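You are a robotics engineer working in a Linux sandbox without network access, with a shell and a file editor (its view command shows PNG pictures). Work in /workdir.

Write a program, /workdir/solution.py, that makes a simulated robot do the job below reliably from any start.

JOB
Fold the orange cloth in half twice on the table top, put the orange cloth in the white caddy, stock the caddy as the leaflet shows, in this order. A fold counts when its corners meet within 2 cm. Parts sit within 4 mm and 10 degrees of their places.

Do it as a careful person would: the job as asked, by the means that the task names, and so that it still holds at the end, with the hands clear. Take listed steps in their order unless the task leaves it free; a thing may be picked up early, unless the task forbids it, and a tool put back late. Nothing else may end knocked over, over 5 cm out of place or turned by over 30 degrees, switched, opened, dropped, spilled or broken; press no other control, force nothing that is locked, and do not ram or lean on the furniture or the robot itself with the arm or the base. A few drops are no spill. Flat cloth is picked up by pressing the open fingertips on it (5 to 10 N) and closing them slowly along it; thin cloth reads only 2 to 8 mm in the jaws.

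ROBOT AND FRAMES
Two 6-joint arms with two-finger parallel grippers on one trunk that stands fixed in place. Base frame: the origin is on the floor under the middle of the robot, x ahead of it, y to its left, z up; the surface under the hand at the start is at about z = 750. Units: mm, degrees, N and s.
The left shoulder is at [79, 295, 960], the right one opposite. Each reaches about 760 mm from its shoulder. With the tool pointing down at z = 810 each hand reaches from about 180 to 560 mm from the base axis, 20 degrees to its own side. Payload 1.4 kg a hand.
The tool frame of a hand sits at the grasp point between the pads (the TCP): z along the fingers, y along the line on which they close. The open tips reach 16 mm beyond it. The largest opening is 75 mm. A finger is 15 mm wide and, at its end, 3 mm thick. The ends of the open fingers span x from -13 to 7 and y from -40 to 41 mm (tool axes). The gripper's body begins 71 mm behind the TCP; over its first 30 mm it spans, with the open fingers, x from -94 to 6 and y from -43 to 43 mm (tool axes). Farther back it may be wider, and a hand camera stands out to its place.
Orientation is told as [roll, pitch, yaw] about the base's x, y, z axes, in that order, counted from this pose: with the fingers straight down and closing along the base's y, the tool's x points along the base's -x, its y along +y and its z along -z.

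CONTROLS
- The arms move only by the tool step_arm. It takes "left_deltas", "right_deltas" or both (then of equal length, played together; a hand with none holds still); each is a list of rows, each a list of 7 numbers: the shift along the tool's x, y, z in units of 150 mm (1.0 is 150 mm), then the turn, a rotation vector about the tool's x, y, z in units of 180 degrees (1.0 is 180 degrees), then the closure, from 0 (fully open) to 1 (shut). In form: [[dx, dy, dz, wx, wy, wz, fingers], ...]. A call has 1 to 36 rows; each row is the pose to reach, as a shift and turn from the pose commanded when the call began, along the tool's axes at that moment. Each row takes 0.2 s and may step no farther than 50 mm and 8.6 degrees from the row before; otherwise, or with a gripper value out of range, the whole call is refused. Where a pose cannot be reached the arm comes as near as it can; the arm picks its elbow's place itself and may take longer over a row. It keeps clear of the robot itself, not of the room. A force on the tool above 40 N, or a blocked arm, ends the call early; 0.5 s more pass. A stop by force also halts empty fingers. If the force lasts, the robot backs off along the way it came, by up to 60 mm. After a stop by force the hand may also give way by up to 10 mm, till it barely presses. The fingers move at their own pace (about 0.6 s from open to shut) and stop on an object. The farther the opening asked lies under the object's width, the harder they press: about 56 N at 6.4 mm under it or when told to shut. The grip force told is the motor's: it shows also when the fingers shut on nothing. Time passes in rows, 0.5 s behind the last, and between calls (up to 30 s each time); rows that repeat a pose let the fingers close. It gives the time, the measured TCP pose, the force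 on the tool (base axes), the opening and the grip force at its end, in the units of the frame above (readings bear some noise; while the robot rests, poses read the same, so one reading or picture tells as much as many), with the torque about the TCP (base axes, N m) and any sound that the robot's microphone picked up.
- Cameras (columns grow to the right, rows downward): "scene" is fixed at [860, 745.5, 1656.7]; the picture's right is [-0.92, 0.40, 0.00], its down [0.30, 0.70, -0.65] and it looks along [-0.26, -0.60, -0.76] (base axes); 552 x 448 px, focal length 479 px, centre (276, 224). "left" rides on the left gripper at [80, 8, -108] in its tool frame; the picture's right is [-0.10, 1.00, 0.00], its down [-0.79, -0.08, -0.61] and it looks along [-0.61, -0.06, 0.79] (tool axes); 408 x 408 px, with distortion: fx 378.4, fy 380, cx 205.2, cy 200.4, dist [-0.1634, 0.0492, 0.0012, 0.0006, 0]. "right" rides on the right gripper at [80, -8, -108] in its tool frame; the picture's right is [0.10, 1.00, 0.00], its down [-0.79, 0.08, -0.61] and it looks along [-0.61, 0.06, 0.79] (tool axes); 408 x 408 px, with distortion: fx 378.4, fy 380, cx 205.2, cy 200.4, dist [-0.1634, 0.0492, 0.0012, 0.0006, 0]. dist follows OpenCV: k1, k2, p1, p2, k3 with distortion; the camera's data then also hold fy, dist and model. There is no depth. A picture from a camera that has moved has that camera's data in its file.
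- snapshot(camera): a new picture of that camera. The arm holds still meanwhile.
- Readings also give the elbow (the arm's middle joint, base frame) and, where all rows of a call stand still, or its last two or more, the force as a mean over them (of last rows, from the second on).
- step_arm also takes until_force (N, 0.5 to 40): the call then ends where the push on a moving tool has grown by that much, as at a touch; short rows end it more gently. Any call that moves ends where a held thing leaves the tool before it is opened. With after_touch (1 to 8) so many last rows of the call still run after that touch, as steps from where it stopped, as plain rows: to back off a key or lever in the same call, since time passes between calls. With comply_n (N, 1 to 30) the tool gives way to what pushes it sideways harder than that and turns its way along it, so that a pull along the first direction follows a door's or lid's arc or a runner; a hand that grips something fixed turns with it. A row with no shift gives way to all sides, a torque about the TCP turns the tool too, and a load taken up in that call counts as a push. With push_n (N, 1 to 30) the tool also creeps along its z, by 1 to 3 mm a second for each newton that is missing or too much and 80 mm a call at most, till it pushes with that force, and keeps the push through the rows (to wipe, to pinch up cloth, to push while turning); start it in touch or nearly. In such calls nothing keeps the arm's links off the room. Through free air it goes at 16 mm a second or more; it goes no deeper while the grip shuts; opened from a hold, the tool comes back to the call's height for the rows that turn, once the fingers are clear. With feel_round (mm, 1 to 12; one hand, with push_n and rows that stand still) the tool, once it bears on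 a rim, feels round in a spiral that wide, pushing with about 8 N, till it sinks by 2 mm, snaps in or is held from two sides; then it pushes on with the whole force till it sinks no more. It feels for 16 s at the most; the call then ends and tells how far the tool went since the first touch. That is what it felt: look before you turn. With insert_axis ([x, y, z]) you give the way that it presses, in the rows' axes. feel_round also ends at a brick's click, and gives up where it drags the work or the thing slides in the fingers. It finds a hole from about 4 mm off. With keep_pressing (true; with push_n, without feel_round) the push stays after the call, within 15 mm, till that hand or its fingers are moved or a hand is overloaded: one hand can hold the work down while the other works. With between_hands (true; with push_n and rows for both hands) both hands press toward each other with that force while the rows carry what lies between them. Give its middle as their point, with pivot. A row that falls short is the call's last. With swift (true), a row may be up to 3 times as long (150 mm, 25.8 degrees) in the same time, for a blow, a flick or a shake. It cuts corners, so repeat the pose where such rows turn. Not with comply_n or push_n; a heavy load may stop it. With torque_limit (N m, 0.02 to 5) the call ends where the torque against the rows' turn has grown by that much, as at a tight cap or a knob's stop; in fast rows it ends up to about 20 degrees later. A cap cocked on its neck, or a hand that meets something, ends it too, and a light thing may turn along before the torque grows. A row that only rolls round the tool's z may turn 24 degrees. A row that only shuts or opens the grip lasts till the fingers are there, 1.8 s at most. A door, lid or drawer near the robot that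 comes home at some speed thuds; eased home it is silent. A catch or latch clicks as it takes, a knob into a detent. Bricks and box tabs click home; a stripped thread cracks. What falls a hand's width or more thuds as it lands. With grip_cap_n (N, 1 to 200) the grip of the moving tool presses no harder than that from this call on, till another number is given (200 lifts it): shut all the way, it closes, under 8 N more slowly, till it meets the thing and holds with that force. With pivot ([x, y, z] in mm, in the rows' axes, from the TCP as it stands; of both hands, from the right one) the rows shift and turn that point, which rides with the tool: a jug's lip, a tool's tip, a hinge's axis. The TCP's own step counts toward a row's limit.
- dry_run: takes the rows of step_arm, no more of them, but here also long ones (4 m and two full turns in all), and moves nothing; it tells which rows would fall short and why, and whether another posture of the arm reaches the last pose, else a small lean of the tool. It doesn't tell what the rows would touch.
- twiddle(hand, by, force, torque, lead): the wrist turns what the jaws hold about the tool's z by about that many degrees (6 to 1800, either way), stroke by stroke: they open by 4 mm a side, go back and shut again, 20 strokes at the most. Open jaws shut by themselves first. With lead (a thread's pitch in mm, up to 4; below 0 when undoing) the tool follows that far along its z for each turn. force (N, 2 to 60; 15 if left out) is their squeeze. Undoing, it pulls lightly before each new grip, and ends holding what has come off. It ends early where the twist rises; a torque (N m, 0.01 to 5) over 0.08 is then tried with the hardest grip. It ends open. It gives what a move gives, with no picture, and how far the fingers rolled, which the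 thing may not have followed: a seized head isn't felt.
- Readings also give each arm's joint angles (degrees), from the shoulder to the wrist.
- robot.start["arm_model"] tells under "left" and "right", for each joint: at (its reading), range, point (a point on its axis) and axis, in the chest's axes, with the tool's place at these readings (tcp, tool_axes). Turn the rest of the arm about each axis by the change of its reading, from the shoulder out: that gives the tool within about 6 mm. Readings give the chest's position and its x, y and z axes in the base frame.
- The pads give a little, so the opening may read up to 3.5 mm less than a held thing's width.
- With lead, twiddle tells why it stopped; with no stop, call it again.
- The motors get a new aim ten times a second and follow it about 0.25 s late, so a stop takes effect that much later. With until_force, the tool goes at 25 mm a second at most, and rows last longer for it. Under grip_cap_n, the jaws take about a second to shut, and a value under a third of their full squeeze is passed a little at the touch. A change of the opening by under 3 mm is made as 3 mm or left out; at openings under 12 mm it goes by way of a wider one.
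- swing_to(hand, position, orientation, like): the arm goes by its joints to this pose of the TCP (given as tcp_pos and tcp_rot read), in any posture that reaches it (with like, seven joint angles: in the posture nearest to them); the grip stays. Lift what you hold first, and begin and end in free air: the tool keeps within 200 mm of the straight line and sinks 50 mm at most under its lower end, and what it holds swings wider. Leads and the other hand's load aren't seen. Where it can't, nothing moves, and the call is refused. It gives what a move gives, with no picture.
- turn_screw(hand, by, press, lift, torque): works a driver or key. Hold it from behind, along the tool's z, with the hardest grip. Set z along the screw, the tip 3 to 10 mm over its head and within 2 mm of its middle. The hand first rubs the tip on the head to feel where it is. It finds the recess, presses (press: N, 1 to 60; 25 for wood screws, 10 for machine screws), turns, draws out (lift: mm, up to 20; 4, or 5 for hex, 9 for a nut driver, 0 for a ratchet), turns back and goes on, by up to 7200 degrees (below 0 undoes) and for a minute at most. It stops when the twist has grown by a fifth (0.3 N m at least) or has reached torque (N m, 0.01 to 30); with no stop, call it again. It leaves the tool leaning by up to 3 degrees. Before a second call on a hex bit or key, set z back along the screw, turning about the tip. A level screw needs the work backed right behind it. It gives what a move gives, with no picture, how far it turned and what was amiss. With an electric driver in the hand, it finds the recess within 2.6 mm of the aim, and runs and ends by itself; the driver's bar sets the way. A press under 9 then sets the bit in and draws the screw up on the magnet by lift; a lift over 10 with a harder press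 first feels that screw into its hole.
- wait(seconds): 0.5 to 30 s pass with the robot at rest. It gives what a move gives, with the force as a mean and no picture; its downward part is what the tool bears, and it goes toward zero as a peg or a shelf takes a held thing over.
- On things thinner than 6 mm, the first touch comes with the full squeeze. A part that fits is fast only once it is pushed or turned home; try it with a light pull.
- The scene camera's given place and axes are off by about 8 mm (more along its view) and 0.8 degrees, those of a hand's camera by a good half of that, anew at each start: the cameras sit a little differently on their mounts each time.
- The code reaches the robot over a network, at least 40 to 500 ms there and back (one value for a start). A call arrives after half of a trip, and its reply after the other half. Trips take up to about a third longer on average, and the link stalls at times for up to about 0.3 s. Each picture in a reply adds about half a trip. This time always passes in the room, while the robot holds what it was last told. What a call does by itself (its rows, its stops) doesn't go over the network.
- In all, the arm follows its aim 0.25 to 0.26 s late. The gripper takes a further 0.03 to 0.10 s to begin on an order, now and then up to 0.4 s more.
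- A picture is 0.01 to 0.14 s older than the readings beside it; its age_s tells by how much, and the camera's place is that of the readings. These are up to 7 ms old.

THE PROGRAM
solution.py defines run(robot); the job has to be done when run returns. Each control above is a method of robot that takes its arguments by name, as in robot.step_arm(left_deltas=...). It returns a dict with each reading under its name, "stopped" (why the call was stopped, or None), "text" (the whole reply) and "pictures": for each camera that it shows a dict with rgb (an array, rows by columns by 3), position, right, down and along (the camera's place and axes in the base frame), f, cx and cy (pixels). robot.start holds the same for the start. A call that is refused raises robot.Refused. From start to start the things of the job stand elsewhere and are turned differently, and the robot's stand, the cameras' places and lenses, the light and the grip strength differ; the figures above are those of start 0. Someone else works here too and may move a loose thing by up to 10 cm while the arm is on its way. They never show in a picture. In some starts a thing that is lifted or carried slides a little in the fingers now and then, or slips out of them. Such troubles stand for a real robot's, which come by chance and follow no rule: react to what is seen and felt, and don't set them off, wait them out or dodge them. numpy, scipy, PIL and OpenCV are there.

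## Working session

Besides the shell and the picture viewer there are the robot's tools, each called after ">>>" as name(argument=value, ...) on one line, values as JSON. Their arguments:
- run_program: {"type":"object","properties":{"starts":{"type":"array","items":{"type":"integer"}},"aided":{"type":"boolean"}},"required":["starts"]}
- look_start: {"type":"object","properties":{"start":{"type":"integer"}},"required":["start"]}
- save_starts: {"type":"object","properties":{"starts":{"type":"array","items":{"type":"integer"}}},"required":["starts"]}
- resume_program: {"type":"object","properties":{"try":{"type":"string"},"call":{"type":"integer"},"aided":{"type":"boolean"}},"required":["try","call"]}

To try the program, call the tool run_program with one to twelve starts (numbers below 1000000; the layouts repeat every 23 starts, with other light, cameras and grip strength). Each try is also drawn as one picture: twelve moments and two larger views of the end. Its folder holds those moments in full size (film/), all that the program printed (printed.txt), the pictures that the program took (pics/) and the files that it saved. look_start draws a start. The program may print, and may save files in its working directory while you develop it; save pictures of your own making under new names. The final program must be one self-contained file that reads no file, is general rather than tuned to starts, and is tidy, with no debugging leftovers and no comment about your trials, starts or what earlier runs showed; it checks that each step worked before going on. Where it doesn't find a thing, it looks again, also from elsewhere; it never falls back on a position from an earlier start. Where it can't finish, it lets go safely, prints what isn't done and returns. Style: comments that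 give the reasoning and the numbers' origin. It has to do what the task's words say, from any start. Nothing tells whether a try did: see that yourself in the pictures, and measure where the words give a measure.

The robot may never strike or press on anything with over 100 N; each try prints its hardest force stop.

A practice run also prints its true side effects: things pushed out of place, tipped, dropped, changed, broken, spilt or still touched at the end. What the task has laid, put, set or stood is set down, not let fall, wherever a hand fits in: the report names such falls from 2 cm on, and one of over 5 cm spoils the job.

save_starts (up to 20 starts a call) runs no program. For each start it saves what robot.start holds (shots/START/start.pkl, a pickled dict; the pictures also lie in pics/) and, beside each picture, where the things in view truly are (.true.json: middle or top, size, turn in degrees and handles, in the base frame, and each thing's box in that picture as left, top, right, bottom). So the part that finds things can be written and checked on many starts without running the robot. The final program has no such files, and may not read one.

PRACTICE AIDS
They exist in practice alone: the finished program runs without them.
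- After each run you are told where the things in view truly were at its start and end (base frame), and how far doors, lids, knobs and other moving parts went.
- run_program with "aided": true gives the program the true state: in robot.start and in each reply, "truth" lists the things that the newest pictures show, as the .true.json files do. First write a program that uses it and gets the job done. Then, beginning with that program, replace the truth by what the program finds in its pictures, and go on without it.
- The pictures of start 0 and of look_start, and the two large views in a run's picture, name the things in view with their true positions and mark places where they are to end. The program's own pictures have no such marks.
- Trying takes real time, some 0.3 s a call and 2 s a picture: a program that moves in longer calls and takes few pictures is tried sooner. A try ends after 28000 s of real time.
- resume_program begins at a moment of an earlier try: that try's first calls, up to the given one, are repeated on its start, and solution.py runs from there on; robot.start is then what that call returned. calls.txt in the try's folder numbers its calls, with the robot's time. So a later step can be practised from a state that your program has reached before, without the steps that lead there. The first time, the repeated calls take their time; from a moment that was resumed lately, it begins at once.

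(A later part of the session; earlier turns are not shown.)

```bash
cd /workdir; cat src/10_geometry.py src/20_arm.py
```

```text
import copy

import cv2
import numpy as np
from scipy.optimize import least_squares
from scipy.spatial.transform import Rotation

# ------------------------------------------------------------------ geometry

TABLE_Z = 750.0
X, Y, Z = np.eye(3)
FINGERS_DOWN = np.diag([-1.0, 1.0, -1.0])    # the tool's axes at roll = pitch = yaw = 0


def vec(*values):
    return np.array(values, float)


def norm(v):
    return np.linalg.norm(v, axis=-1)


def unit(v):
    return v / (norm(v)[..., None] + 1e-12)


def at_height(p, z):
    return vec(p[0], p[1], z)


def heading(v):
    return np.degrees(np.arctan2(v[..., 1], v[..., 0]))


def toward(deg):
    return about(Z, deg)[..., 0]


def wrap(deg, period=360.0):
    return (deg + period / 2) % period - period / 2


def grid(*ranges):
    """All combinations of the values, one per row."""
    return np.stack(np.meshgrid(*ranges, indexing="ij"), -1).reshape(-1, len(ranges)).astype(float)


def turn(rotvec):
    """Matrices of rotation vectors given in degrees."""
    rotvec = np.radians(np.asarray(rotvec, float))
    if rotvec.ndim == 1:
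        return cv2.Rodrigues(rotvec)[0]
    return Rotation.from_rotvec(rotvec.reshape(-1, 3)).as_matrix().reshape(*rotvec.shape, 3)


def about(axis, deg):
    return turn(np.multiply.outer(deg, axis))


def turn_of(matrix):
    return Rotation.from_matrix(matrix).as_rotvec(degrees=True)


def tool(azimuth, tilt=0.0, roll=0.0):
    """Tool axes with the fingers leaning by `tilt` toward `azimuth`, rolled about their length."""
    return about(Z, azimuth) @ about(-Y, tilt) @ about(Z, roll) @ FINGERS_DOWN


def from_rpy(rpy):
    return Rotation.from_euler("xyz", rpy, degrees=True).as_matrix() @ FINGERS_DOWN


def to_rpy(axes):
    return Rotation.from_matrix(axes @ FINGERS_DOWN).as_euler("xyz", degrees=True)


# A pose is (place, axes). Most functions here also take many poses at once, as a pair of arrays.

def compose(a, b):
    return a[0] + (a[1] @ b[0][..., None])[..., 0], a[1] @ b[1]


def relative(a, b):
    """Pose b as seen from pose a."""
    return (b[0] - a[0]) @ a[1], a[1].T @ b[1]


def inverted(pose):
    return -pose[0] @ pose[1], pose[1].T


def carried(pose, points):
    """Where points are that ride with a pose."""
    return pose[0] + points @ pose[1].T


def shifted(pose, shift):
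    return pose[0] + shift, pose[1]


def nudged(pose, change):
    """A pose shifted by change[:3] and turned by change[3:], both in the axes it is told in."""
    return pose[0] + change[:3], turn(change[3:]) @ pose[1]


def stacked(poses):
    return tuple(map(np.array, zip(*poses)))


def chosen(poses, index):
    return poses[0][index], poses[1][index]


def blend(a, b, share):
    """The pose at `share` of the straight way from pose a to pose b."""
    return a[0] + share * (b[0] - a[0]), a[1] @ turn(share * turn_of(a[1].T @ b[1]))


def apart(a, b):
    """Distance in mm and angle in degrees between two poses."""
    return norm(a[0] - b[0]), np.degrees(np.arccos(np.clip(((a[1] * b[1]).sum() - 1) / 2, -1, 1)))


def jacobian(function, x, step=1e-3):
    here = function(x)
    return here, np.stack([(function(x + step * e) - here) / step for e in np.eye(len(x))], -1)


# The arm in closed form, with the lengths and ranges of robot.start["arm_model"]: a turret, three
# pitch joints in one upright plane, then a swing and a roll of the wrist.
TURRET = {"left": vec(60, 300, 960), "right": vec(60, -300, 960)}
SHOULDER_OUT, UPPER_ARM, FOREARM, WRIST_LINK, FOREARM_BEND = 20.0, 264.0, 252.2, 74.0, 13.76
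WRIST_IN_TOOL = vec(-44, 0, -166.3)
# The elbow's lower bound keeps 10 degrees from the stretched arm, where it cannot be steered.
JOINT_LOW = vec(-140, -88, FOREARM_BEND + 10, -88, 2, -118)
JOINT_HIGH = vec(140, 118, 175, 88, 178, 118)


def links(q):
    """Unit vectors along the upper arm, the forearm and the wrist's link."""
    pitch = np.radians(np.cumsum(q[..., 1:4], -1) - vec(0, FOREARM_BEND, 0))[..., None]
    return np.sin(pitch) * toward(q[..., 0])[..., None, :] + np.cos(pitch) * Z


def forward(side, q):
    wrist = TURRET[side] + SHOULDER_OUT * toward(q[..., 0]) + vec(UPPER_ARM, FOREARM, WRIST_LINK) @ links(q)
    axes = about(Z, q[..., 0]) @ about(Y, q[..., 1:4].sum(-1)) @ about(X, q[..., 4] - 90) @ about(Z, q[..., 5])
    return wrist - axes @ WRIST_IN_TOOL, axes


def inverse(side, pose, least_bend=-np.inf):
    """Joint angles for a pose, elbow up. Beyond reach, the elbow's angle runs on below its bound, unless
    it is to keep a least bend: then the arm points at the pose."""
    wrist = pose[0] + pose[1] @ WRIST_IN_TOOL - TURRET[side]
    azimuth = heading(wrist)
    m = about(Z, -azimuth) @ pose[1]
    pitch = np.arctan2(m[..., 0, 2], m[..., 2, 2]) % (2 * np.pi)
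    out = norm(wrist[..., :2]) - SHOULDER_OUT - WRIST_LINK * np.sin(pitch)
    up = wrist[..., 2] - WRIST_LINK * np.cos(pitch)
    c = (out ** 2 + up ** 2 - UPPER_ARM ** 2 - FOREARM ** 2) / (2 * UPPER_ARM * FOREARM)
    bend = np.maximum(np.where(c < 1, np.arccos(np.clip(c, -1, 1)), 1 - c), np.radians(least_bend))
    shoulder = np.arctan2(out, up) - np.arctan2(FOREARM * np.sin(bend), UPPER_ARM + FOREARM * np.cos(bend))
    shoulder, elbow = np.degrees(shoulder), np.degrees(bend) + FOREARM_BEND
    swing = 90 - np.degrees(np.arcsin(np.clip(m[..., 1, 2], -1, 1)))
    roll = np.degrees(np.arctan2(m[..., 1, 0], m[..., 1, 1]))
    return np.stack([azimuth, shoulder, elbow, np.degrees(pitch) - shoulder - elbow, swing, roll], -1)


def joint_room(q):
    """Degrees left to each joint's nearer limit."""
    return np.minimum(q - JOINT_LOW, JOINT_HIGH - q)


# ------------------------------------------------------------------ moving the arms

class Trouble(Exception):
    """A step that cannot be carried out as planned."""


FULL_GAP = 75.0
ROW_MM, ROW_DEG, MAX_ROWS = 48.0, 8.3, 36    # just inside the limits of step_arm
# Friction lets each joint trail its command by about this many degrees. These are first guesses:
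# every free move refines them.
JOINT_PLAY = vec(0.42, 1.1, 0.95, 0.9, 0.85, 0.85)
JOINT_GIVE = vec(0.5, 0.5, 0.42, 2.2, 3.5, 3.5)    # degrees per N m, from pressing on the table
# The gears' slack: a link stays this far behind its motor (measured with the hand cameras).
BACKLASH = vec(0.2, 0.07, 0.05, 0.05, 0.1, 0.1)
# Why the tool is not where it is read, each with its usual size: zero errors of the six joints
# (degrees), shift (mm) and turn of the tool, shift and turn of the arm's foot.
FLAW_SIZES = np.r_[0.6, 0.6, 0.9, 2.0, 1.6, 1.2, [2.5] * 3, 0.4, 0.4, 0.9, [3.0] * 3, 0.6, 0.6, 0.3]
FLAW_GROUPS = [6, 9, 12, 15]


def flawed(side, q, flaws):
    joint, tool_shift, tool_turn, base_shift, base_turn = np.split(flaws, FLAW_GROUPS)
    place, axes = forward(side, q + joint)
    foot = turn(base_turn)
    return TURRET[side] + base_shift + (place + axes @ tool_shift - TURRET[side]) @ foot.T, foot @ axes @ turn(tool_turn)


def sample(ways, speed):
    """One pose per 0.2 s row along straight pieces through equally many poses per way, easing in and out."""
    spans = np.max([[max(mm / (0.2 * speed), deg / np.clip(0.06 * speed, 3, 7), 1e-3)
                     for mm, deg in map(apart, way[:-1], way[1:])] for way in ways], 0)
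    marks = np.r_[0, np.cumsum(spans)]
    steps = np.r_[0.5, np.ones(int(np.ceil(marks[-1] - 1.3))), 0.55, 0.25] if marks[-1] > 1.3 else np.ones(2)
    where = np.interp(np.cumsum(steps) / steps.sum() * marks[-1], marks, np.arange(len(marks)))
    index = np.minimum(where.astype(int), len(marks) - 2)
    return [[blend(way[i], way[i + 1], w - i) for i, w in zip(index, where)] for way in ways]


class Arm:
    """One arm. Poses given to it and taken from it are true ones, not the motors' readings."""

    def __init__(self, robot, side):
        self.robot, self.side = robot, side
        self.flaws = np.zeros(len(FLAW_SIZES))
        self.opening = FULL_GAP
        self.load = np.zeros((0, 4))    # what the hand holds, as balls in tool axes
        # Per joint: the middle and the half width of its play, their covariance, and the side of
        # the play (-1 to 1) that the command is on.
        self.play = np.c_[np.zeros(6), JOINT_PLAY]
        self.play_cov = np.tile(np.diag([0.05, 0.03]), (6, 1, 1))
        self.lead = np.zeros(6)
        self.take(robot.start)
        self.command = self.reading

    def take(self, reply):
        def get(name):
            return reply[f"{self.side}_{name}"]
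        self.reading = vec(*get("tcp_pos")), from_rpy(get("tcp_rot"))
        self.force, self.gap = vec(*get("wrist_force")), get("finger_gap")

    @property
    def q(self):
        return inverse(self.side, self.reading)

    @property
    def pose(self):
        return flawed(self.side, self.q - BACKLASH * self.lead, self.flaws)

    def joints(self, pose, least_bend=-np.inf):
        """The motor angles that truly give this pose."""
        joint, tool_shift, tool_turn, base_shift, base_turn = np.split(self.flaws, FLAW_GROUPS)
        back = turn(-base_turn)
        axes = back @ pose[1] @ turn(-tool_turn)
        place = TURRET[self.side] + (pose[0] - TURRET[self.side] - base_shift) @ back.T - axes @ tool_shift
        return inverse(self.side, (place, axes), least_bend) - joint

    def bearing(self, point):
        return heading(point - TURRET[self.side])

    def commands(self, path, onward=False):
        """The poses to command so that the joints, trailing by their play, follow the path. If it goes
        `onward` the way the joints have come, they keep their present trail, which is more exact."""
        middle, half = self.play.T
        trail = inverse(self.side, self.command) - self.q
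        self.lead = np.clip((trail - middle) / half, -1, 1)
        before, aims = self.q - BACKLASH * self.lead, []
        for pose, q in zip(path, np.clip(self.joints(stacked(path), 10), JOINT_LOW - 3, JOINT_HIGH + 1)):
            if apart(flawed(self.side, q, self.flaws), pose)[0] > 30:
                raise Trouble(f"the {self.side} arm cannot reach {pose[0].round()}")
            if not onward:
                self.lead = np.clip(self.lead + (q - before) / 0.1, -1, 1)
                trail = middle + self.lead * half
            aims.append(q + trail + self.lead * BACKLASH)
            before = q
        return list(zip(*forward(self.side, np.array(aims))))

    def learn(self, q_before):
        """Kalman step: a joint that has just moved freely trails by one half of its play. One that
        sticks although it trails by more shows that the play is wider."""
        trail = inverse(self.side, self.command) - self.q
        travel = abs(self.q - q_before)
        self.play_cov += np.eye(2) * 0.003 * min(1 + travel.max() / 8, 4)
        stuck = self.lead * (trail - self.play[:, 0]) > self.play[:, 1] + 0.2
        for j in np.flatnonzero(((travel > 0.2) | stuck) & (abs(self.lead) > 0.99)):
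            h = vec(1, self.lead[j])
            # Stick and slip scatter it by 0.2 degrees; after a fast move the joint is still creeping.
            noise = 0.04 + (travel[j] / 25) ** 2
            gain = self.play_cov[j] @ h / (h @ self.play_cov[j] @ h + noise)
            self.play[j] += gain * (trail[j] - h @ self.play[j])
            self.play_cov[j] -= np.outer(gain, h @ self.play_cov[j])
        self.play[:, 1] = np.clip(self.play[:, 1], 0.4 * JOINT_PLAY, 2 * JOINT_PLAY)

    def row(self, command, opening):
        place, axes = self.command
        return np.r_[axes.T @ (command[0] - place) / 150, turn_of(axes.T @ command[1]) / 180,
                     1 - opening / FULL_GAP].tolist()

    def move(self, *poses, speed=200, opening=None, free=True, **options):
        """Goes through the poses at `speed` mm/s. Returns why it was stopped, or None."""
        if opening is not None:
            self.opening = opening
        return glide({self: poses}, speed, free, **options)

    def arc(self, start, goal):
        """Poses on the way on which every joint turns evenly; it stays within reach if its ends do."""
        a, b = self.joints(start, 10), self.joints(goal, 10)
        return list(zip(*flawed(self.side, np.linspace(a, b, int(abs(b - a).max() / 5) + 2)[1:], self.flaws)))

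    def settle(self, pose, within=1.0, tries=2):
        for _ in range(tries):
            mm, deg = apart(self.pose, pose)
            if mm < within and deg < 0.6 * within:
                break
            self.move(pose, speed=60)

    def relax(self):
        """Ends a push where the hand has got to, so that it does not spring on when it comes free."""
        self.move(self.pose, speed=60, free=False)

    def leaning(self, pose, point, force):
        """The pose to aim at so that the hand, held at `pose`, pushes with `force` at `point` (tool axes).
        Aiming straight into the table instead would make the soft wrist skid."""
        q = self.joints(pose, 10)

        def place(q):
            return carried(flawed(self.side, q, self.flaws), point)

        torques = force @ jacobian(place, q)[1] * np.degrees(1e-3)
        return flawed(self.side, np.clip(q + JOINT_GIVE * torques, JOINT_LOW, JOINT_HIGH), self.flaws)

    def swing(self, pose):
        """A move by the joints. Its aim is absolute, so it also makes the command known exactly."""
        q_before, q = self.q, self.joints(pose)
        self.lead = np.sign(q - q_before)
        command = forward(self.side, q + self.play[:, 0] + self.lead * self.play[:, 1])
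        self.take(self.robot.swing_to(hand=self.side, position=command[0].tolist(),
                                      orientation=to_rpy(command[1]).tolist()))
        self.command = command
        self.learn(q_before)


def drive(paths, free=True, onward=False, openings=None, **options):
    """Plays equally long paths, given by arm, as may be an opening for each pose. Returns why they were
    stopped, or None."""
    arms = list(paths)
    q_before = [arm.q for arm in arms]
    rows, numbers = [tuple(arm.command for arm in arms)], [0]
    for number, goal in enumerate(zip(*[arm.commands(paths[arm], onward) for arm in arms])):
        last = rows[-1]
        n = int(max(max(mm / ROW_MM, deg / ROW_DEG) for mm, deg in map(apart, last, goal))) + 1
        rows += [tuple(blend(a, b, k / n) for a, b in zip(last, goal)) for k in range(1, n + 1)]
        numbers += [number] * n
    for first in range(1, len(rows), MAX_ROWS):
        part = rows[first:first + MAX_ROWS]
        deltas = {arm.side + "_deltas": [] for arm in arms}
        for i, arm in enumerate(arms):
            for row, number in zip(part, numbers[first:]):
                arm.opening = openings[arm][number] if openings else arm.opening
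                deltas[arm.side + "_deltas"].append(arm.row(row[i], arm.opening))
        reply = arms[0].robot.step_arm(**deltas, **options)
        stopped = reply["stopped"] or ("out of reach" if "out of reach" in reply["text"] else None)
        for i, arm in enumerate(arms):
            arm.take(reply)
            arm.command = part[-1][i]
            if stopped and "measured one" in stopped:
                arm.command = arm.reading
            elif stopped:
                # The command then rests on the rows' way, level with the tool.
                way = [r[i] for r in rows[first - 1:first + MAX_ROWS]]
                way = [blend(a, b, s) for a, b in zip(way[:-1], way[1:]) for s in np.linspace(0, 1, 12)]
                arm.command = min(way, key=lambda pose: np.dot(apart(pose, arm.reading), (1, 0.3)))
                arm.play_cov[:, 0, 0] += 0.3
        if stopped:
            return stopped
    if free:
        for arm, q in zip(arms, q_before):
            arm.learn(q)
    return None


def glide(ways, speed, free=True, **options):
    """Takes each arm through its poses, all in step."""
    return drive(dict(zip(ways, sample([[arm.pose, *way] for arm, way in ways.items()], speed))), free, **options)


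def grip(openings, **options):
    """Plays a row for each opening, given by arm, and leaves the arms' commands as they are."""
    deltas = {arm.side + "_deltas": [arm.row(arm.command, o) for o in rows] for arm, rows in openings.items()}
    reply = next(iter(openings)).robot.step_arm(**deltas, **options)
    for arm, rows in openings.items():
        arm.take(reply)
        arm.opening = rows[-1]
        if reply["stopped"]:
            arm.command, arm.opening = arm.reading, np.clip(arm.gap, 0, FULL_GAP)
    return reply["stopped"]
```

```bash
cd /workdir; cat src/25_shape.py src/50_survey.py
```

```text
# ------------------------------------------------------------------ keeping clear

# The hand as balls (x, y, z, radius) in tool axes, after pictures of it. For a finger, y counts
# outward from its pad.
FINGER_BALLS = np.array([(x, out, z, r) for z, out, r, xs in (
    (13, 1.5, 3, (-2, 4)), (0, 2, 4, (-13, -4, 4)), (-15, 3, 5, (-22, -9, 4)), (-32, 5, 7, (-32, -14, 4)),
    (-50, 9, 10, (-55, -35, -15, 3)), (-61, 12, 12, (-92, -72, -50, -25, 0))) for x in xs], float)
BODY_BALLS = np.array([*[(x, y, -78, 16) for x in (-80, -44, -8) for y in (-30, 0, 30)],
                       *[(-44, 0, z, 31) for z in (-105, -135, -165, -185)], (-82, 0, -100, 25),
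                       *[(x, 0, -108, 8) for x in (0, 20, 40, 60)], (80, 0, -108, 24)], float)
# Behind the wrist, as far as dry_run keeps the other arm off: its motor, its link, the forearm and the elbow.
# Rows give the way back along upper arm, forearm and link, the way across the link, and the radius.
ARM_BALLS = np.array([(0, 0, 0, 70, 34), (0, 0, 0.6 * WRIST_LINK, 0, 48),
                      *[(0, s, WRIST_LINK, 0, 40 if s < 250 else 75) for s in range(0, 260, 50)]])
TIP_BALLS = 10    # so many of the first balls are the fingers' ends
FINGERTIPS = vec(2, 0, 16)
SIGHT = unit(vec(-0.42, 0, 0.91))    # tool axes: the middle of what the camera sees past the open fingers
# Where a hand waits: drawn back to its own side, out of the other's way and of the scene camera's view.
PARKED = {"left": (vec(230, 470, 1000), tool(20, 20)), "right": (vec(230, -470, 1000), tool(-20, 20))}


def body(arm, pose, gap):
    """The hand, its load and the forearm as balls in the base frame."""
    finger = FINGER_BALLS + vec(0, gap / 2, 0, 0)
    hand = np.vstack([np.stack([finger, finger * vec(1, -1, 1, 1)], 1).reshape(-1, 4), BODY_BALLS, arm.load])
    q = inverse(arm.side, pose)
    ways = np.concatenate([links(q), links(q + vec(0, 0, 0, 90, 0, 0))[..., 2:, :]], -2)
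    forearm = (pose[0] + pose[1] @ WRIST_IN_TOOL)[..., None, :] - ARM_BALLS[:, :4] @ ways
    centres = np.concatenate([pose[0][..., None, :] + hand[:, :3] @ pose[1].swapaxes(-1, -2), forearm], -2)
    radii = np.broadcast_to(np.r_[hand[:, 3], ARM_BALLS[:, 4]], centres.shape[:-1])
    return np.concatenate([centres, radii[..., None]], -1)


def clearance(balls, others):
    """For each ball, the air between it and the nearest of the others."""
    a, b = balls[..., :3], others[..., :3]
    squares = (a * a).sum(-1)[..., None] + (b * b).sum(-1)[..., None, :] - 2 * a @ b.swapaxes(-1, -2)
    return (np.sqrt(np.maximum(squares, 0)) - others[..., None, :, 3]).min(-1) - balls[..., 3]


def box(pose, xs, ys, zs):
    """A box over these ranges in a pose's frame, as its middle's pose and its half sizes."""
    low, high = np.array([xs, ys, zs], float).T
    return (carried(pose, (low + high) / 2), pose[1]), (high - low) / 2


def off_box(balls, pose, half):
    beyond = abs((balls[..., :3] - pose[0]) @ pose[1]) - half
    return norm(np.maximum(beyond, 0)) + np.minimum(beyond.max(-1), 0) - balls[..., 3]


def placed(point, axes, anchor=FINGERTIPS):
    """The pose with these axes that brings `anchor` (tool axes) to `point`."""
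    place = point - (axes @ anchor[..., None])[..., 0]
    return place, np.broadcast_to(axes, (*place.shape, 3))


def fingertips(arm):
    return carried(arm.pose, FINGERTIPS)


class Room:
    """What the hands keep clear of, by name: boxes, and things made of balls. Its frame has its origin
    on the table's near edge, x along that edge to the right and y into the table."""

    def __init__(self, arms):
        self.arms, self.frame = arms, None
        self.berth = 0    # mm that are kept from the things over and above the margins
        base = np.zeros(3), np.eye(3)
        # The robot's beam and turrets reach as far as dry_run lets a hand come. Until the table has
        # been searched, the hands stay above bottle height.
        self.boxes = {"beam": [box(base, (-100, 173), (-440, 440), (755, 858))],
                      "unknown": [box(base, (0, 2000), (-2000, 2000), (0, TABLE_Z + 125))]}
        self.things = {"turrets": np.array([(*place[:2], z, 75) for place in TURRET.values() for z in (880, 940)])}

    def at(self, x, y, z=0.0):
        return carried(self.frame, np.stack(np.broadcast_arrays(x, y, z), -1))

    def local(self, points):
        return (points - self.frame[0]) @ self.frame[1]

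    def other(self, arm):
        return next(other for other in self.arms.values() if other is not arm)

    def air(self, balls, but=()):
        """For each ball of a hand, the air around it. The fingers' ends may touch the table."""
        gaps = [clearance(balls, np.vstack([thing for name, thing in self.things.items() if name not in but])) - self.berth]
        for name, boxes in self.boxes.items():
            for one in boxes if name not in but else ():
                gaps.append(off_box(balls, *one))
                if name == "table":
                    gaps[-1] += 4    # its height is well known
                    gaps[-1][..., :TIP_BALLS] = 100
        return np.min(gaps, 0)

    def misfits(self, arm, pose, gap, but=(), margin=10):
        """By how much a pose comes too near to the joints' limits and to all that is not named in `but`."""
        balls, other = body(arm, pose, gap), self.other(arm)
        out = [6 - joint_room(arm.joints(pose)), (margin - self.air(balls, but)) / 3]
        if other.side not in but:
            out.append(crowding(balls, body(other, other.pose, other.gap)))
        return np.maximum(np.concatenate(out, -1), 0)

    def strain(self, *args, **options):
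        return (self.misfits(*args, **options) ** 2).sum(-1)

    def contrive(self, wishes, gap, like):
        """Turns each hand as little as need be about its fingertips, so that it is within reach and clear;
        least readily about the line on which it closes, which would twist the cloth. A wish is (point, axes)
        by arm. Returns the poses by arm."""
        but = [arm.side for arm in wishes]

        def poses(x):
            return {arm: placed(point, axes @ turn(x[..., 3 * i:3 * i + 3]))
                    for i, (arm, (point, axes)) in enumerate(wishes.items())}

        def misses(x):
            tried = poses(x)
            out = [x / np.tile((40, 10, 20), len(wishes)), *[self.misfits(arm, pose, gap, but) for arm, pose in tried.items()]]
            if len(tried) == 2:
                out.append(crowding(*[body(arm, pose, gap) for arm, pose in tried.items()]))
            return np.concatenate(out, -1)

        def slope(step):
            tried = misses(start + step + 0.01 * np.eye(len(step) + 1, len(step), -1))
            return (tried[1:] - tried[0]).T / 0.01

        start = np.concatenate([turn_of(axes.T @ like[arm][1]) for arm, (_, axes) in wishes.items()])
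        fit = least_squares(lambda step: misses(start + step), 0 * start, slope, x_scale=10, ftol=1e-3, max_nfev=25)
        return poses(start + fit.x)

    def route(self, arm, goal, but=()):
        """The clearest of the ways that rise, go over by the joints and come down, and its strain."""
        start, gap = arm.pose, max(arm.gap, arm.opening)
        ends = self.strain(arm, stacked([start, goal]), gap, but, margin=18).max()    # no way avoids these

        def rise(pose, height, back, aside):
            way = Z - back * pose[1][:, 2] * vec(1, 1, 0) - back * toward(arm.bearing(pose[0]))
            way += aside * toward(heading(pose[0] - self.other(arm).pose[0]))
            q = arm.joints(shifted(pose, np.outer(np.linspace(0, height, int(height / 25) + 1), way)), 16)
            # Where the wrist would come near a limit, the hand leans instead.
            q[:, 3:] = np.clip(q, np.minimum(JOINT_LOW + 6, q[0]), np.maximum(JOINT_HIGH - 6, q[0]))[:, 3:]
            return list(zip(*flawed(arm.side, q, arm.flaws)))

        best = (np.inf, None, None)
        asides = (0,) if self.other(arm).side in but else (0, 0.9)
        weights = vec(1, 1, 900, 200) / 150
        for up, down, back, aside in sorted(grid(*[(0, 45, 95, 150, 210)] * 2, (0, 0.35), asides), key=weights.dot):
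            detour = weights @ (up, down, back, aside)
            if best[0] < detour + 0.3:
                break
            first, last = rise(start, up, back, aside), rise(goal, down, back, aside)[::-1]
            way = [*first[1:], *arm.arc(first[-1], last[0]), *last[1:]]
            strains = self.strain(arm, stacked(way), gap, but, margin=18)
            # Going straight up or down beside a thing is safe at any distance, crossing is not.
            strain = max(strains.max() - ends, 0) + strains[len(first) - 1:-len(last)].sum()
            best = min(best, (strain + detour, strain, way), key=lambda option: option[0])
        return best[2], best[1]

    def travel(self, arm, goal, but=(), opening=None, speed=230, ask=True):
        """Takes a hand through free air to a pose; an empty other hand that is in the way is parked."""
        other = self.other(arm)
        way, strain = self.route(arm, goal, (*but, other.side))
        if crowding(body(arm, stacked(way), arm.gap), body(other, other.pose, other.gap)).any():
            if ask and not len(other.load):
                self.park(other, ask=False)
            way, strain = self.route(arm, goal, but)
        if strain > 300:
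            raise Trouble(f"the {arm.side} hand has no clear way")
        stopped = arm.move(*way, speed=speed, opening=opening)
        if stopped == "out of reach":    # the robot finds the arms too near to each other
            self.step_aside(arm)
            stopped = arm.move(*self.route(arm, goal, but)[0], speed=speed)
        if stopped:
            raise Trouble(f"the {arm.side} hand was stopped on its way: {stopped}")

    def step_aside(self, arm):
        """Moves a hand by 60 mm to where it has the most room."""
        poses = placed(arm.pose[0] + 60 * unit(grid((-1, 0, 1), (-1, 0, 1), (0.3, 1))), arm.pose[1], np.zeros(3))
        arm.move(chosen(poses, self.strain(arm, poses, arm.gap, margin=25).argmin()), speed=100)

    def park(self, arm, ask=True):
        if apart(arm.pose, PARKED[arm.side])[0] > 40:
            self.travel(arm, PARKED[arm.side], ask=ask)


def crowding(balls, others):
    """By how much two arms are too near. The robot's own check refuses moves from about 15 mm on, and goes
    by the motors' readings."""
    return np.maximum(40 - clearance(balls, others), 0) / 3


# ------------------------------------------------------------------ knowing where the hands are

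TABLE_END = 715.0    # mm from the caddy's middle to the table's right end


def warmth(view):
    """High on wood and on the cloth, about zero on the floor and on all that is grey."""
    return view.tone[..., 0] - view.tone[..., 2]


def redness(view):
    return cv2.GaussianBlur(view.tone[..., 0] - view.tone[..., 1], (0, 0), 0.8)


def orange(view):
    """1 where the picture has the cloth's colour. Its redness is 2.7 to 4.3, the wood's less than half of that."""
    red = redness(view)
    sure = red[(red > 2.4) & (red < 4.8) & (view.tone[..., 0] > 10.5)]
    level = np.median(sure) if len(sure) > 300 else 3.5
    return ((red > 0.68 * level) & (red < 1.5 * level)).astype(np.float32)


def sight_edge(view, frame, search, slant):
    """Two spots in the picture on the table's near edge, which may lie `search` mm and `slant` degrees
    off the x axis of `frame`; or None. Beyond the edge nothing is as brown as the wood."""
    view = copy.copy(view)
    view.clear = view.clear * (1 - cv2.dilate(orange(view), np.ones((9, 9))))
    along = np.arange(-400, 900, 5.0)
    along = along[view.shows(view.project(carried(frame, np.outer(along, X)))) | (search > 30)]
    if len(along) < 8:
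        return None
    middle = (view.on_level(view.centre, TABLE_Z)[0] - frame[0]) @ frame[1][:, 0]
    lines = grid(np.arange(-search, search + 1, 1.5), np.arange(-slant, slant + 0.1, 1.0))
    inward = lines[:, :1] + np.tan(np.radians(lines[:, 1:])) * (along - middle)
    points = carried(frame, along[:, None] * X + inward[..., None] * Y)
    brown = cv2.GaussianBlur(np.clip(warmth(view), 0.3, 1.8), (0, 0), 1.0)
    inside, outside = [view.project(points + side * 2.5 * frame[1][:, 1]) for side in (1, -1)]
    contrast = (pick(brown, inside) - pick(brown, outside)) * view.shows(inside) * view.shows(outside)
    points = points[contrast.sum(1).argmax()]
    spots, steps = view.across(points, np.broadcast_to(frame[1][:, 0], points.shape))
    found, weight = view.edges(brown, spots, steps, 4, lambda d: d / 0.25)
    good = weight > 0.5
    if good.sum() < 8:
        return None
    flat = view.on_level(found[good], TABLE_Z)[:, :2]
    line = cv2.fitLine(flat.astype(np.float32), cv2.DIST_HUBER, 0.5, 0.01, 0.001)[:, 0]
    off, on = (flat - line[2:]) @ vec(-line[1], line[0]), (flat - line[2:]) @ line[:2]
    on = on[abs(off) < 1.2]
    if len(on) < max(8, 0.5 * view.shows(spots).sum()):
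        return None
    return view.project(np.array([at_height(line[2:] + s * line[:2], TABLE_Z) for s in np.percentile(on, (15, 85))]))


class Survey:
    """A Kalman filter over the flaws of both arms, the table's near edge and the caddy, each of the two
    as (x, y, yaw). The caddy stands level and its shape is known, so a picture of it tells where that
    camera truly is; a picture of the edge tells it across the edge."""

    EDGE, CADDY = slice(-6, -3), slice(-3, None)

    def __init__(self, robot):
        self.robot = robot
        self.arms = {side: Arm(robot, side) for side in TURRET}
        self.room = Room(self.arms)
        self.stated = {side: stated_mount(robot, side) for side in TURRET}
        self.mounts = dict(self.stated)
        n = len(FLAW_SIZES)
        self.slices = {"left": slice(0, n), "right": slice(n, 2 * n)}
        self.x = np.zeros(2 * n + 6)
        self.cov = np.diag(np.r_[FLAW_SIZES, FLAW_SIZES, np.ones(6)] ** 2)

    @property
    def caddy(self):
        return flat_pose(self.x[self.CADDY])

    def guess(self, which, spot, cov):
        """Forgets where the caddy or the edge was."""
        self.x[which] = spot
        self.cov[which], self.cov[:, which] = 0, 0
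        self.cov[which, which] = cov
        self.publish()

    def publish(self):
        for side, arm in self.arms.items():
            arm.flaws = self.x[self.slices[side]].copy()
        if self.room.frame is not None:
            self.room.frame = flat_pose(self.x[self.EDGE])
            self.room.boxes["table"] = [box(self.room.frame, (-600, TABLE_END), (0, 900), (-100, 0))]
            self.room.boxes["caddy"] = caddy_boxes(self.caddy)

    def camera(self, view, x):
        return compose(flawed(view.side, view.q, x[self.slices[view.side]]), self.mounts[view.side])

    def update(self, view):
        """Brings a view's pose up to what is now known."""
        view.pose = self.camera(view, self.x)
        hide_hand(view, self.mounts[view.side], view.gap)
        return view

    def picture(self, arm):
        view = View(self.robot.snapshot(camera=arm.side)["pictures"][arm.side])
        # The wrist creeps on after a move. The picture's stated pose tells where it is now.
        place, axes = compose(view.pose, inverted(self.stated[arm.side]))
        arm.reading = place, Rotation.from_matrix(axes).as_matrix()
        view.side, view.q, view.gap = arm.side, arm.q - BACKLASH * arm.lead, arm.gap
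        return self.update(view)

    def fuse(self, view, misses, noise, limit):
        """Kalman step, unless the surprise (chi squared) is over `limit`. Returns whether it was made."""
        x = self.x
        for _ in range(2):
            miss, slope = jacobian(misses, x)
            surprise = miss + slope @ (self.x - x)
            spread = np.linalg.inv(slope @ self.cov @ slope.T + noise)
            gain = self.cov @ slope.T @ spread
            x = self.x - gain @ surprise
        if surprise @ spread @ surprise > limit:
            return False
        self.x, self.cov = x, self.cov - gain @ slope @ self.cov
        self.publish()
        self.update(view)
        return True

    def see_caddy(self, view, search):
        def expected(x):
            return relative(flat_pose(x[self.CADDY]), self.camera(view, x))

        def misses(x):
            place, axes = expected(x)
            return np.r_[place - eye[0], turn_of(axes @ eye[1].T)]

        sighting = sight_caddy(self.update(view), expected(self.x), search)
        if sighting is None:
            return False
        eye, information = sighting
        # What the model of the flaws leaves unexplained: about 0.7 mm and 0.1 degrees.
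        return self.fuse(view, misses, np.linalg.inv(information) + np.diag(np.repeat([0.7, 0.1], 3) ** 2), 80)

    def see_edge(self, view, search=15, slant=3):
        def misses(x):
            """How far the two spots' rays meet the table off the edge."""
            place, axes = relative(flat_pose(x[self.EDGE]), self.camera(view, x))
            turned = rays @ axes.T
            return place[1] - place[2] * turned[:, 1] / turned[:, 2]

        spots = sight_edge(self.update(view), self.room.frame, search, slant)
        if spots is None:
            return False
        rays = view.rays(spots) @ view.pose[1]
        return self.fuse(view, misses, np.eye(2) * 0.5 ** 2 + 0.8 ** 2, 40)

    def vantage(self, arm, points, distance, earlier=(), but=(), slope=-Z):
        """A pose from which the camera has the points in sight from about that far and along `slope`, and
        from another side than in the `earlier` views. None if there is none."""
        target, mount = points.mean(0), self.mounts[arm.side]
        turns = grid(range(-45, 46, 15), range(-35, 66, 10), range(-100, 101, 20), (1, 1.2, 1.5, 1.9, 2.4))
        axes = tool(arm.bearing(target) + turns[:, 0], turns[:, 1], turns[:, 2])
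        poses = placed(target, axes, mount[0] + SIGHT * distance * turns[:, 3:])
        q, sight = arm.joints(poses), axes @ SIGHT
        lens = View(self.robot.start["pictures"][arm.side])
        hide_hand(lens, mount, FULL_GAP)
        lens.clear = cv2.erode(lens.clear, np.ones((25, 25)), borderValue=0)
        hidden = ~lens.shows(lens.project((points - poses[0][:, None]) @ axes, mount))
        cost = 6 * hidden.mean(1) + 2 * np.log(turns[:, 3]) + 3 * (1 - sight @ slope) + abs(q - arm.q).max(1) / 120
        cost += 1000 * (joint_room(q).min(1) < 6) + 30 * np.maximum(sight[:, 2] + 0.7, 0)
        for view in earlier:
            cost += 2 * np.exp(-(norm(sight - unit(target - view.pose[0])) / 0.35) ** 2)
            cost += np.exp(-((q[:, 5] - view.q[5]) / 40) ** 2) * (view.side == arm.side)
        for name, balls in self.room.things.items():
            if name not in but:    # things that stand in the line of sight
                offsets = balls[:, :3] - target
                before = -sight @ offsets.T
                cost += 2 * ((before > 0) & (norm(offsets) ** 2 - before ** 2 < (balls[:, 3] + 15) ** 2)).any(1)
        best = np.argsort(cost)[:400]
        strain = self.room.strain(arm, chosen(poses, best), FULL_GAP, (self.room.other(arm).side,), margin=25)
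        index = (cost[best] + strain).argmin()
        return chosen(poses, best[index]) if strain[index] < 10 and cost[best[index]] < 1000 else None

    def look(self, arm, points, distance, **options):
        pose = self.vantage(arm, points, distance, **options)
        if pose is None:
            raise Trouble(f"the {arm.side} hand finds no place to look from")
        self.room.travel(arm, pose, opening=None if len(arm.load) else FULL_GAP)
        return self.picture(arm)

    def caddy_corners(self):
        return carried(self.caddy, grid((-110, 110), (-80, 140), [TRAY_RIM]))

    def search_views(self):
        """The scene camera's picture, in which the arms may hide much, then each hand's from high up."""
        yield View(self.robot.snapshot(camera="scene")["pictures"]["scene"])
        views = []
        for side, bearing in (*[("left", b) for b in (0, 35, 10, -35, 20, -15)], *[("right", b) for b in (10, -35, 40)]):
            spot = at_height(TURRET[side] + 600 * toward(bearing), TABLE_Z)
            views.append(self.look(self.arms[side], spot[None], 560, earlier=views[-2:]))
            yield views[-1]

    def calibrate(self, arm, views=()):
        """Looks at the caddy from several sides. Returns whether three of the pictures agree on it."""
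        views, known = list(views), (self.x.copy(), self.cov.copy())
        for count in (3, 4, 5):
            while len(views) < count:
                views.append(self.look(arm, self.caddy_corners(), 320, earlier=views))
            self.mounts[arm.side] = true_mount(views, self.stated[arm.side])
            for first in range(count):    # a poor fit in the picture taken first would bar the others
                if sum(self.see_caddy(view, 48) for view in views[first:] + views[:first]) >= 3:
                    return True
                self.x, self.cov = copy.deepcopy(known)
                self.publish()
        return False

    def find_caddy(self):
        """Follows each hint with closer looks. Returns the arm that has recognised the caddy."""
        loosely = np.diag(vec(40, 40, 10) ** 2)
        for view in self.search_views():
            (score, spot), views = spot_caddy(view), []
            # In full view the caddy scores over 0.7. Half hidden it scores about 0.5, as other things do,
            # so a weak hint is checked from farther off.
            while len(views) < 3 and score > (0.5 if hasattr(view, "side") else 0.62):
                self.guess(self.CADDY, spot, loosely)
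                arm = min(self.arms.values(), key=lambda arm: norm(TURRET[arm.side][:2] - spot[:2]))
                pose = self.vantage(arm, self.caddy_corners(), 320 if score > 0.68 else 440, views)
                if pose is None:
                    break
                self.room.travel(arm, pose)
                view = self.picture(arm)
                views.append(view)
                score, spot = spot_caddy(view)
                if score > 0.68:
                    self.guess(self.CADDY, spot, loosely)
                    if self.calibrate(arm, [view]):
                        return arm
        raise Trouble("the caddy was not found")

    def begin(self):
        """Finds the caddy and the table's edge, and with them the errors of both arms."""
        for side, arm in self.arms.items():
            arm.swing(PARKED[side])
        near = self.find_caddy()
        far = self.room.other(near)
        # The tray faces the robot, so the edge runs before it, roughly along its front.
        axes = self.caddy[1]
        self.room.frame = self.caddy
        self.guess(self.EDGE, np.r_[carried(self.caddy, (TRAY_BACK - 70) * Y)[:2], self.x[-1]],
                   axes @ np.diag(vec(0.01, 80, 15) ** 2) @ axes.T)
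        views = []
        for x in (260, 150, -150):
            views.append(self.look(near, self.room.at(vec(x - 120, x + 120, x), vec(0, 0, 170)), 380))
            if self.see_edge(views[-1], 100, 20):
                break
        else:
            raise Trouble("the table's edge was not found")
        self.room.park(near)
        if not self.calibrate(far):
            raise Trouble(f"the {far.side} camera does not recognise the caddy")
        return views
```

```bash
cd /workdir; grep -n "def scoop_way" src/70_cloth.py; sed -n '/def scoop_way/,/def carrying/p' src/70_cloth.py; grep -n "def \|^class \|^[A-Z_, ]* = " src/30_view.py src/40_caddy.py src/60_parts.py; cat fake.py; cat exp/r1.py
```

```text
245:    def scoop_way(self, side, slant):
    def scoop_way(self, side, slant):
        """Rows (x, y, z, gap) for the lower fingertip: from above, down past the overhang, in under it, up, and
        only then to the table's edge. The upper one stays off the cloth to the last, or it would rake more in."""
        rise = np.sin(np.radians(slant))[..., None]
        low = -np.minimum(22, FULL_GAP * rise - self.headroom + 2)
        ys = vec(-OVERHANG - 16, -OVERHANG - 16, -OVERHANG - 16, -11, -9, -8, -2)
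        zs = np.where(np.isin(np.arange(7), (2, 3)), low, vec(60, 15, 0, 0, -8, 3, 5))
        gaps = np.clip((self.headroom - np.where(np.arange(7) < 2, low, zs)) / rise, 12, FULL_GAP)
        return np.stack(np.broadcast_arrays(self.grip_spot(side)[0], ys, zs, gaps), -1)

    def scooping(self, side, cameras=(LEFT, RIGHT)):
        """All jaws worth trying for a scoop at this side, how ill they suit it, and its stages for `choose`."""
        jaws = grid(range(25, 56, 5), range(-50, 51, 10), cameras)
        jaws = jaws[FULL_GAP * np.sin(np.radians(jaws[:, 0])) > self.headroom + 10]
        way = self.scoop_way(side, jaws[:, 0])[:, [0, 2, 3, 6]]
        costs = ((jaws[:, 0] - 38 - self.top / 2) / 15) ** 2 + (jaws[:, 1] / 40) ** 4
        return jaws, costs, [(self.jaw_pose(way[..., :3], way[..., 3], jaws[:, None]), 55, 1),
                             (self.jaw_pose(way[:, -1:, :3], 4, jaws[:, None]), 4, 1)]

    def carrying(self, points, slants, jaws):
src/30_view.py:4:def pick(image, spots):
src/30_view.py:12:def slopes(image, blur):
src/30_view.py:17:class View:
src/30_view.py:20:    def __init__(self, picture):
src/30_view.py:31:    def project(self, points, pose=None):
src/30_view.py:42:    def rays(self, spots):
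src/30_view.py:47:    def on_level(self, spots, z):
src/30_view.py:51:    def shows(self, spots):
src/30_view.py:54:    def without(self, balls):
src/30_view.py:64:    def across(self, points, tangents, pose=None):
src/30_view.py:70:    def edges(self, image, spots, steps, reach, strength):
src/30_view.py:82:def robust_fit(misses, x, scale, prior=None, rounds=4):
src/30_view.py:97:FINGER_OUTLINE = vec((13, 17, -50), (9.5, 6, -14), (7, 2.7, 16), (7, 0, 16), (-4, 0, 16), (-18, 0, 0),
src/30_view.py:101:def finger_outlines(gap):
src/30_view.py:105:def stated_mount(robot, side):
src/30_view.py:112:def true_mount(views, mount):
src/30_view.py:141:def hide_hand(view, mount, gap):
src/40_caddy.py:5:CADDY_HALF, TRAY_BACK, BLOCK_FRONT, BLOCK_BACK = 125.0, -97.0, 98.0, 154.0
src/40_caddy.py:6:TRAY_FLOOR, TRAY_RIM, BLOCK_TOP, WALL = 4.0, 22.0, 36.0, 4.5
src/40_caddy.py:7:HOLE_X, HOLE_Y, CHAMFER = (-95.7, -46.7, 4.2, 60.1, 104.0), 126.2, 2.6
src/40_caddy.py:8:HOLE_RADII, HOLE_DEPTH = (15.8, 18.4, 18.4, 6.2, 6.7), 32.0
src/40_caddy.py:11:def flat_pose(spot):
src/40_caddy.py:16:def caddy_boxes(pose):
src/40_caddy.py:24:def caddy_edges(eye, density=1):
src/40_caddy.py:29:    def ridge(a, b, face1, face2, rounding, n):
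src/40_caddy.py:61:def spot_caddy(view):
src/40_caddy.py:70:    def plan(z):
src/40_caddy.py:75:    def share(where):
src/40_caddy.py:78:    def weighed(image, weights):
src/40_caddy.py:100:def sight_caddy(view, eye, search):
src/60_parts.py:7:HUES = {"yellow": (35, 60, 0.45, 20), "red": (348, 369, 0.45, 20), "blue": (200, 233, 0.25, 12),
src/60_parts.py:9:COLOURS = [*HUES, "white"]
src/60_parts.py:10:BOARD = 6.0    # the height of the grey board on which most parts stand
src/60_parts.py:13:def bottle(colour):
src/60_parts.py:20:OUTLINES = {
src/60_parts.py:31:def ramp(value, middle, width):
src/60_parts.py:35:def likeness(view):
src/60_parts.py:46:def along(axis):
src/60_parts.py:52:class Part:
src/60_parts.py:55:    def __init__(self, name):
src/60_parts.py:66:    def upright(self):
src/60_parts.py:69:    def resting(self, place, axis):
src/60_parts.py:78:    def radius_at(self, height):
src/60_parts.py:81:    def balls(self, pose=None):
src/60_parts.py:86:    def hides(self, points, eye):
src/60_parts.py:91:    def covers(self, points, eye, pose=None):
src/60_parts.py:96:    def match(self, view, feet, axes, sunk):
src/60_parts.py:125:    def edges(self, eye):
src/60_parts.py:155:    def outline(self, view, pose, others, sunk):
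src/60_parts.py:165:    def fit(self, view, pose, spread, others=(), sunk=0):
src/60_parts.py:172:        def moved(x):
src/60_parts.py:175:        def misses(x):
src/60_parts.py:179:        def strength(slope):
src/60_parts.py:202:    def swung(self, view, pose, height):
src/60_parts.py:225:    def search(self, views, places, lying):
# kinematic stand-in for the robot, to catch plain bugs before a run
import pickle,sys,json,os,time,numpy as np
os.makedirs('/workdir/tmp/fk',exist_ok=True); os.chdir('/workdir/tmp/fk')
G={}; exec(compile(open('/workdir/tmp/sol.py').read(),'/workdir/tmp/sol.py','exec'),G)
class R:
    class Refused(Exception): pass
    def __init__(s,n):
        s.start=pickle.load(open(f'/workdir/shots/{n}/start.pkl','rb')); s.start['truth']=json.load(open(f'/workdir/shots/{n}/pics/000_scene.true.json'))['things']
        s.c={h:(np.array(s.start[h+'_tcp_pos']),G['from_rpy'](s.start[h+'_tcp_rot'])) for h in('left','right')}; s.t=0; s.gap={h:75. for h in s.c}
        s.m={h:G['stated_mount'](s,h) for h in s.c}
    def rep(s):
        r=dict(s.start); r['stopped']=None; r['text']=''; r['time_s']=round(s.t,1); r['pictures']=dict(r['pictures'])
        for h,(p,A) in s.c.items():
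            r[h+'_tcp_pos']=p.tolist(); r[h+'_tcp_rot']=G['to_rpy'](A).tolist(); c=G['compose']((p,A),s.m[h]); r[h+'_finger_gap']=max(s.gap[h],3)
            r['pictures'][h]=dict(r['pictures'][h],position=c[0],right=c[1][:,0],down=c[1][:,1],along=c[1][:,2])
        return r
    def step_arm(s,**k):
        for h in s.c:
            if h+'_deltas' in k:
                d=np.array(k[h+'_deltas']); assert len(d)<=36; p,A=s.c[h]; s.c[h]=(p+A@d[-1,:3]*150,A@G['turn'](d[-1,3:6]*180)); s.gap[h]=75*(1-d[-1,6]); assert 0<=d[:,6].min()<=d[:,6].max()<=1
        s.t+=len(d)*.2+.7; return s.rep()
    def swing_to(s,hand,position,orientation): s.c[hand]=(np.array(position),G['from_rpy'](orientation)); s.t+=2.5; return s.rep()
    def snapshot(s,camera): s.t+=.3; return s.rep()
    def wait(s,seconds): s.t+=seconds; return s.rep()
G["Survey"].see_caddy=lambda s,*a:True
G["Survey"].see_edge=lambda s,*a:True
G['true_mount']=lambda v,m:m
if os.path.exists('/workdir/exp/fakes.py'): exec(open('/workdir/exp/fakes.py').read(),G)
for n in sys.argv[1:]: r=R(int(n)); t=time.process_time(); G['START']=int(n); G['run'](r); print(n,'time',round(r.t),'cpu',round(time.process_time()-t,1))
import json
def restore(robot,run,pic):
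    E=pickle.load(open(f'/workdir/runs/{run}/log.pkl','rb')); e=E['pics'][pic]
    class R0: start=pickle.load(open(f'/workdir/shots/{int(run.split("start")[1])%23}/start.pkl','rb'))
    S=Survey(R0); S.robot=robot
    for a in S.arms.values(): a.robot=robot; a.take(robot.start); a.command=a.reading; a.opening=0 if a.gap<15 else 75
    robot.start['pictures']=R0.start['pictures']
    S.x,S.cov,S.mounts=e['x'].copy(),E['cov'],e['mounts']; S.room.frame=e['frame']; S.publish(); del S.room.boxes['unknown']
    c=next(c for c in (find(t,'white caddy','top') for t in [E['start']]+[x['truth'] for x in E['pics']]) if c)
    f=flat_pose(vec(*c['top'][:2],c['yaw'])); NOW['F']=carried(f,-170*Y),f[1]; TC(E['start']); NOW['truth']=e['truth']; robot.start['truth']=e['truth']
    class K: survey=S; room=S.room; arms=list(S.arms.values()); balls=staticmethod(lambda:np.zeros((0,4)))
    return S,Cloth(K)
def pop():
    Q=json.load(open('/workdir/tmp/q.json')); q=Q.pop(0); json.dump(Q,open('/workdir/tmp/q.json','w')); return q
def tr(C,arm,rows,jaws,speed=45):
    rows=np.array(rows,float); spans=np.maximum(np.maximum(norm(np.diff(rows[:,:3],axis=0)),abs(np.diff(rows[:,3]))/3),abs(np.diff(rows[:,4]))*1.3)
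    marks=np.r_[0,np.cumsum(np.ceil(spans/(.2*speed)))]; where=np.r_[1:marks[-1]+1,marks[-1]]
    R=np.stack([np.interp(where,marks,c) for c in rows.T],1); J=np.c_[R[:,4],np.tile(jaws[1:],(len(R),1))]
    return drive({arm:list(zip(*C.jaw_pose(R[:,:3],R[:,3],J)))},False,openings={arm:np.interp(where-1,marks,rows[:,3])})
def run(robot):
    q=pop(); S,C=restore(robot,q['run'],q['pic']); C.layers=2; arm=S.arms[q['arm']]; jaws=vec(*q['jaws']); arm.load=vec((*FINGERTIPS,3))
    arm.swing(shifted(arm.pose,3*Z)); C.hooks[arm]=vec(22,-14)
    T=TC(); lie=T[[0,3],:2].mean(0)+C.tip(arm)[:2]*0
    def show(tag): S.picture(arm); print(tag,TS(),'|',end=' ')
    dy=q.get('dy',0); dx=q.get('dx',0); dz=q.get('dz',0)
    for P in q.get('path',[[(0,4,22,jaws[0],0),(0,2,6,jaws[0],0)]]):
        C.carry([{arm:(np.r_[lie+(22+dx+x,14+dy+y),12+z+dz],C.axes((sl,*jaws[1:]))@about(Z,r))} for x,y,z,sl,r in P],60)
    t=C.tip(arm); print(q['v'],dx,dy,dz,jaws,t.round(),end=' '); show('laid')
    arm.load=NO_LOAD; s=jaws[0]; g=arm.gap
    for k,rows in enumerate(eval(q['rows'])):
        rows=np.array(rows,float)+np.r_[t,0,0]; tr(C,arm,rows,jaws,q.get('speed',45)); show(f's{k}')
    print(gaps(6))
```

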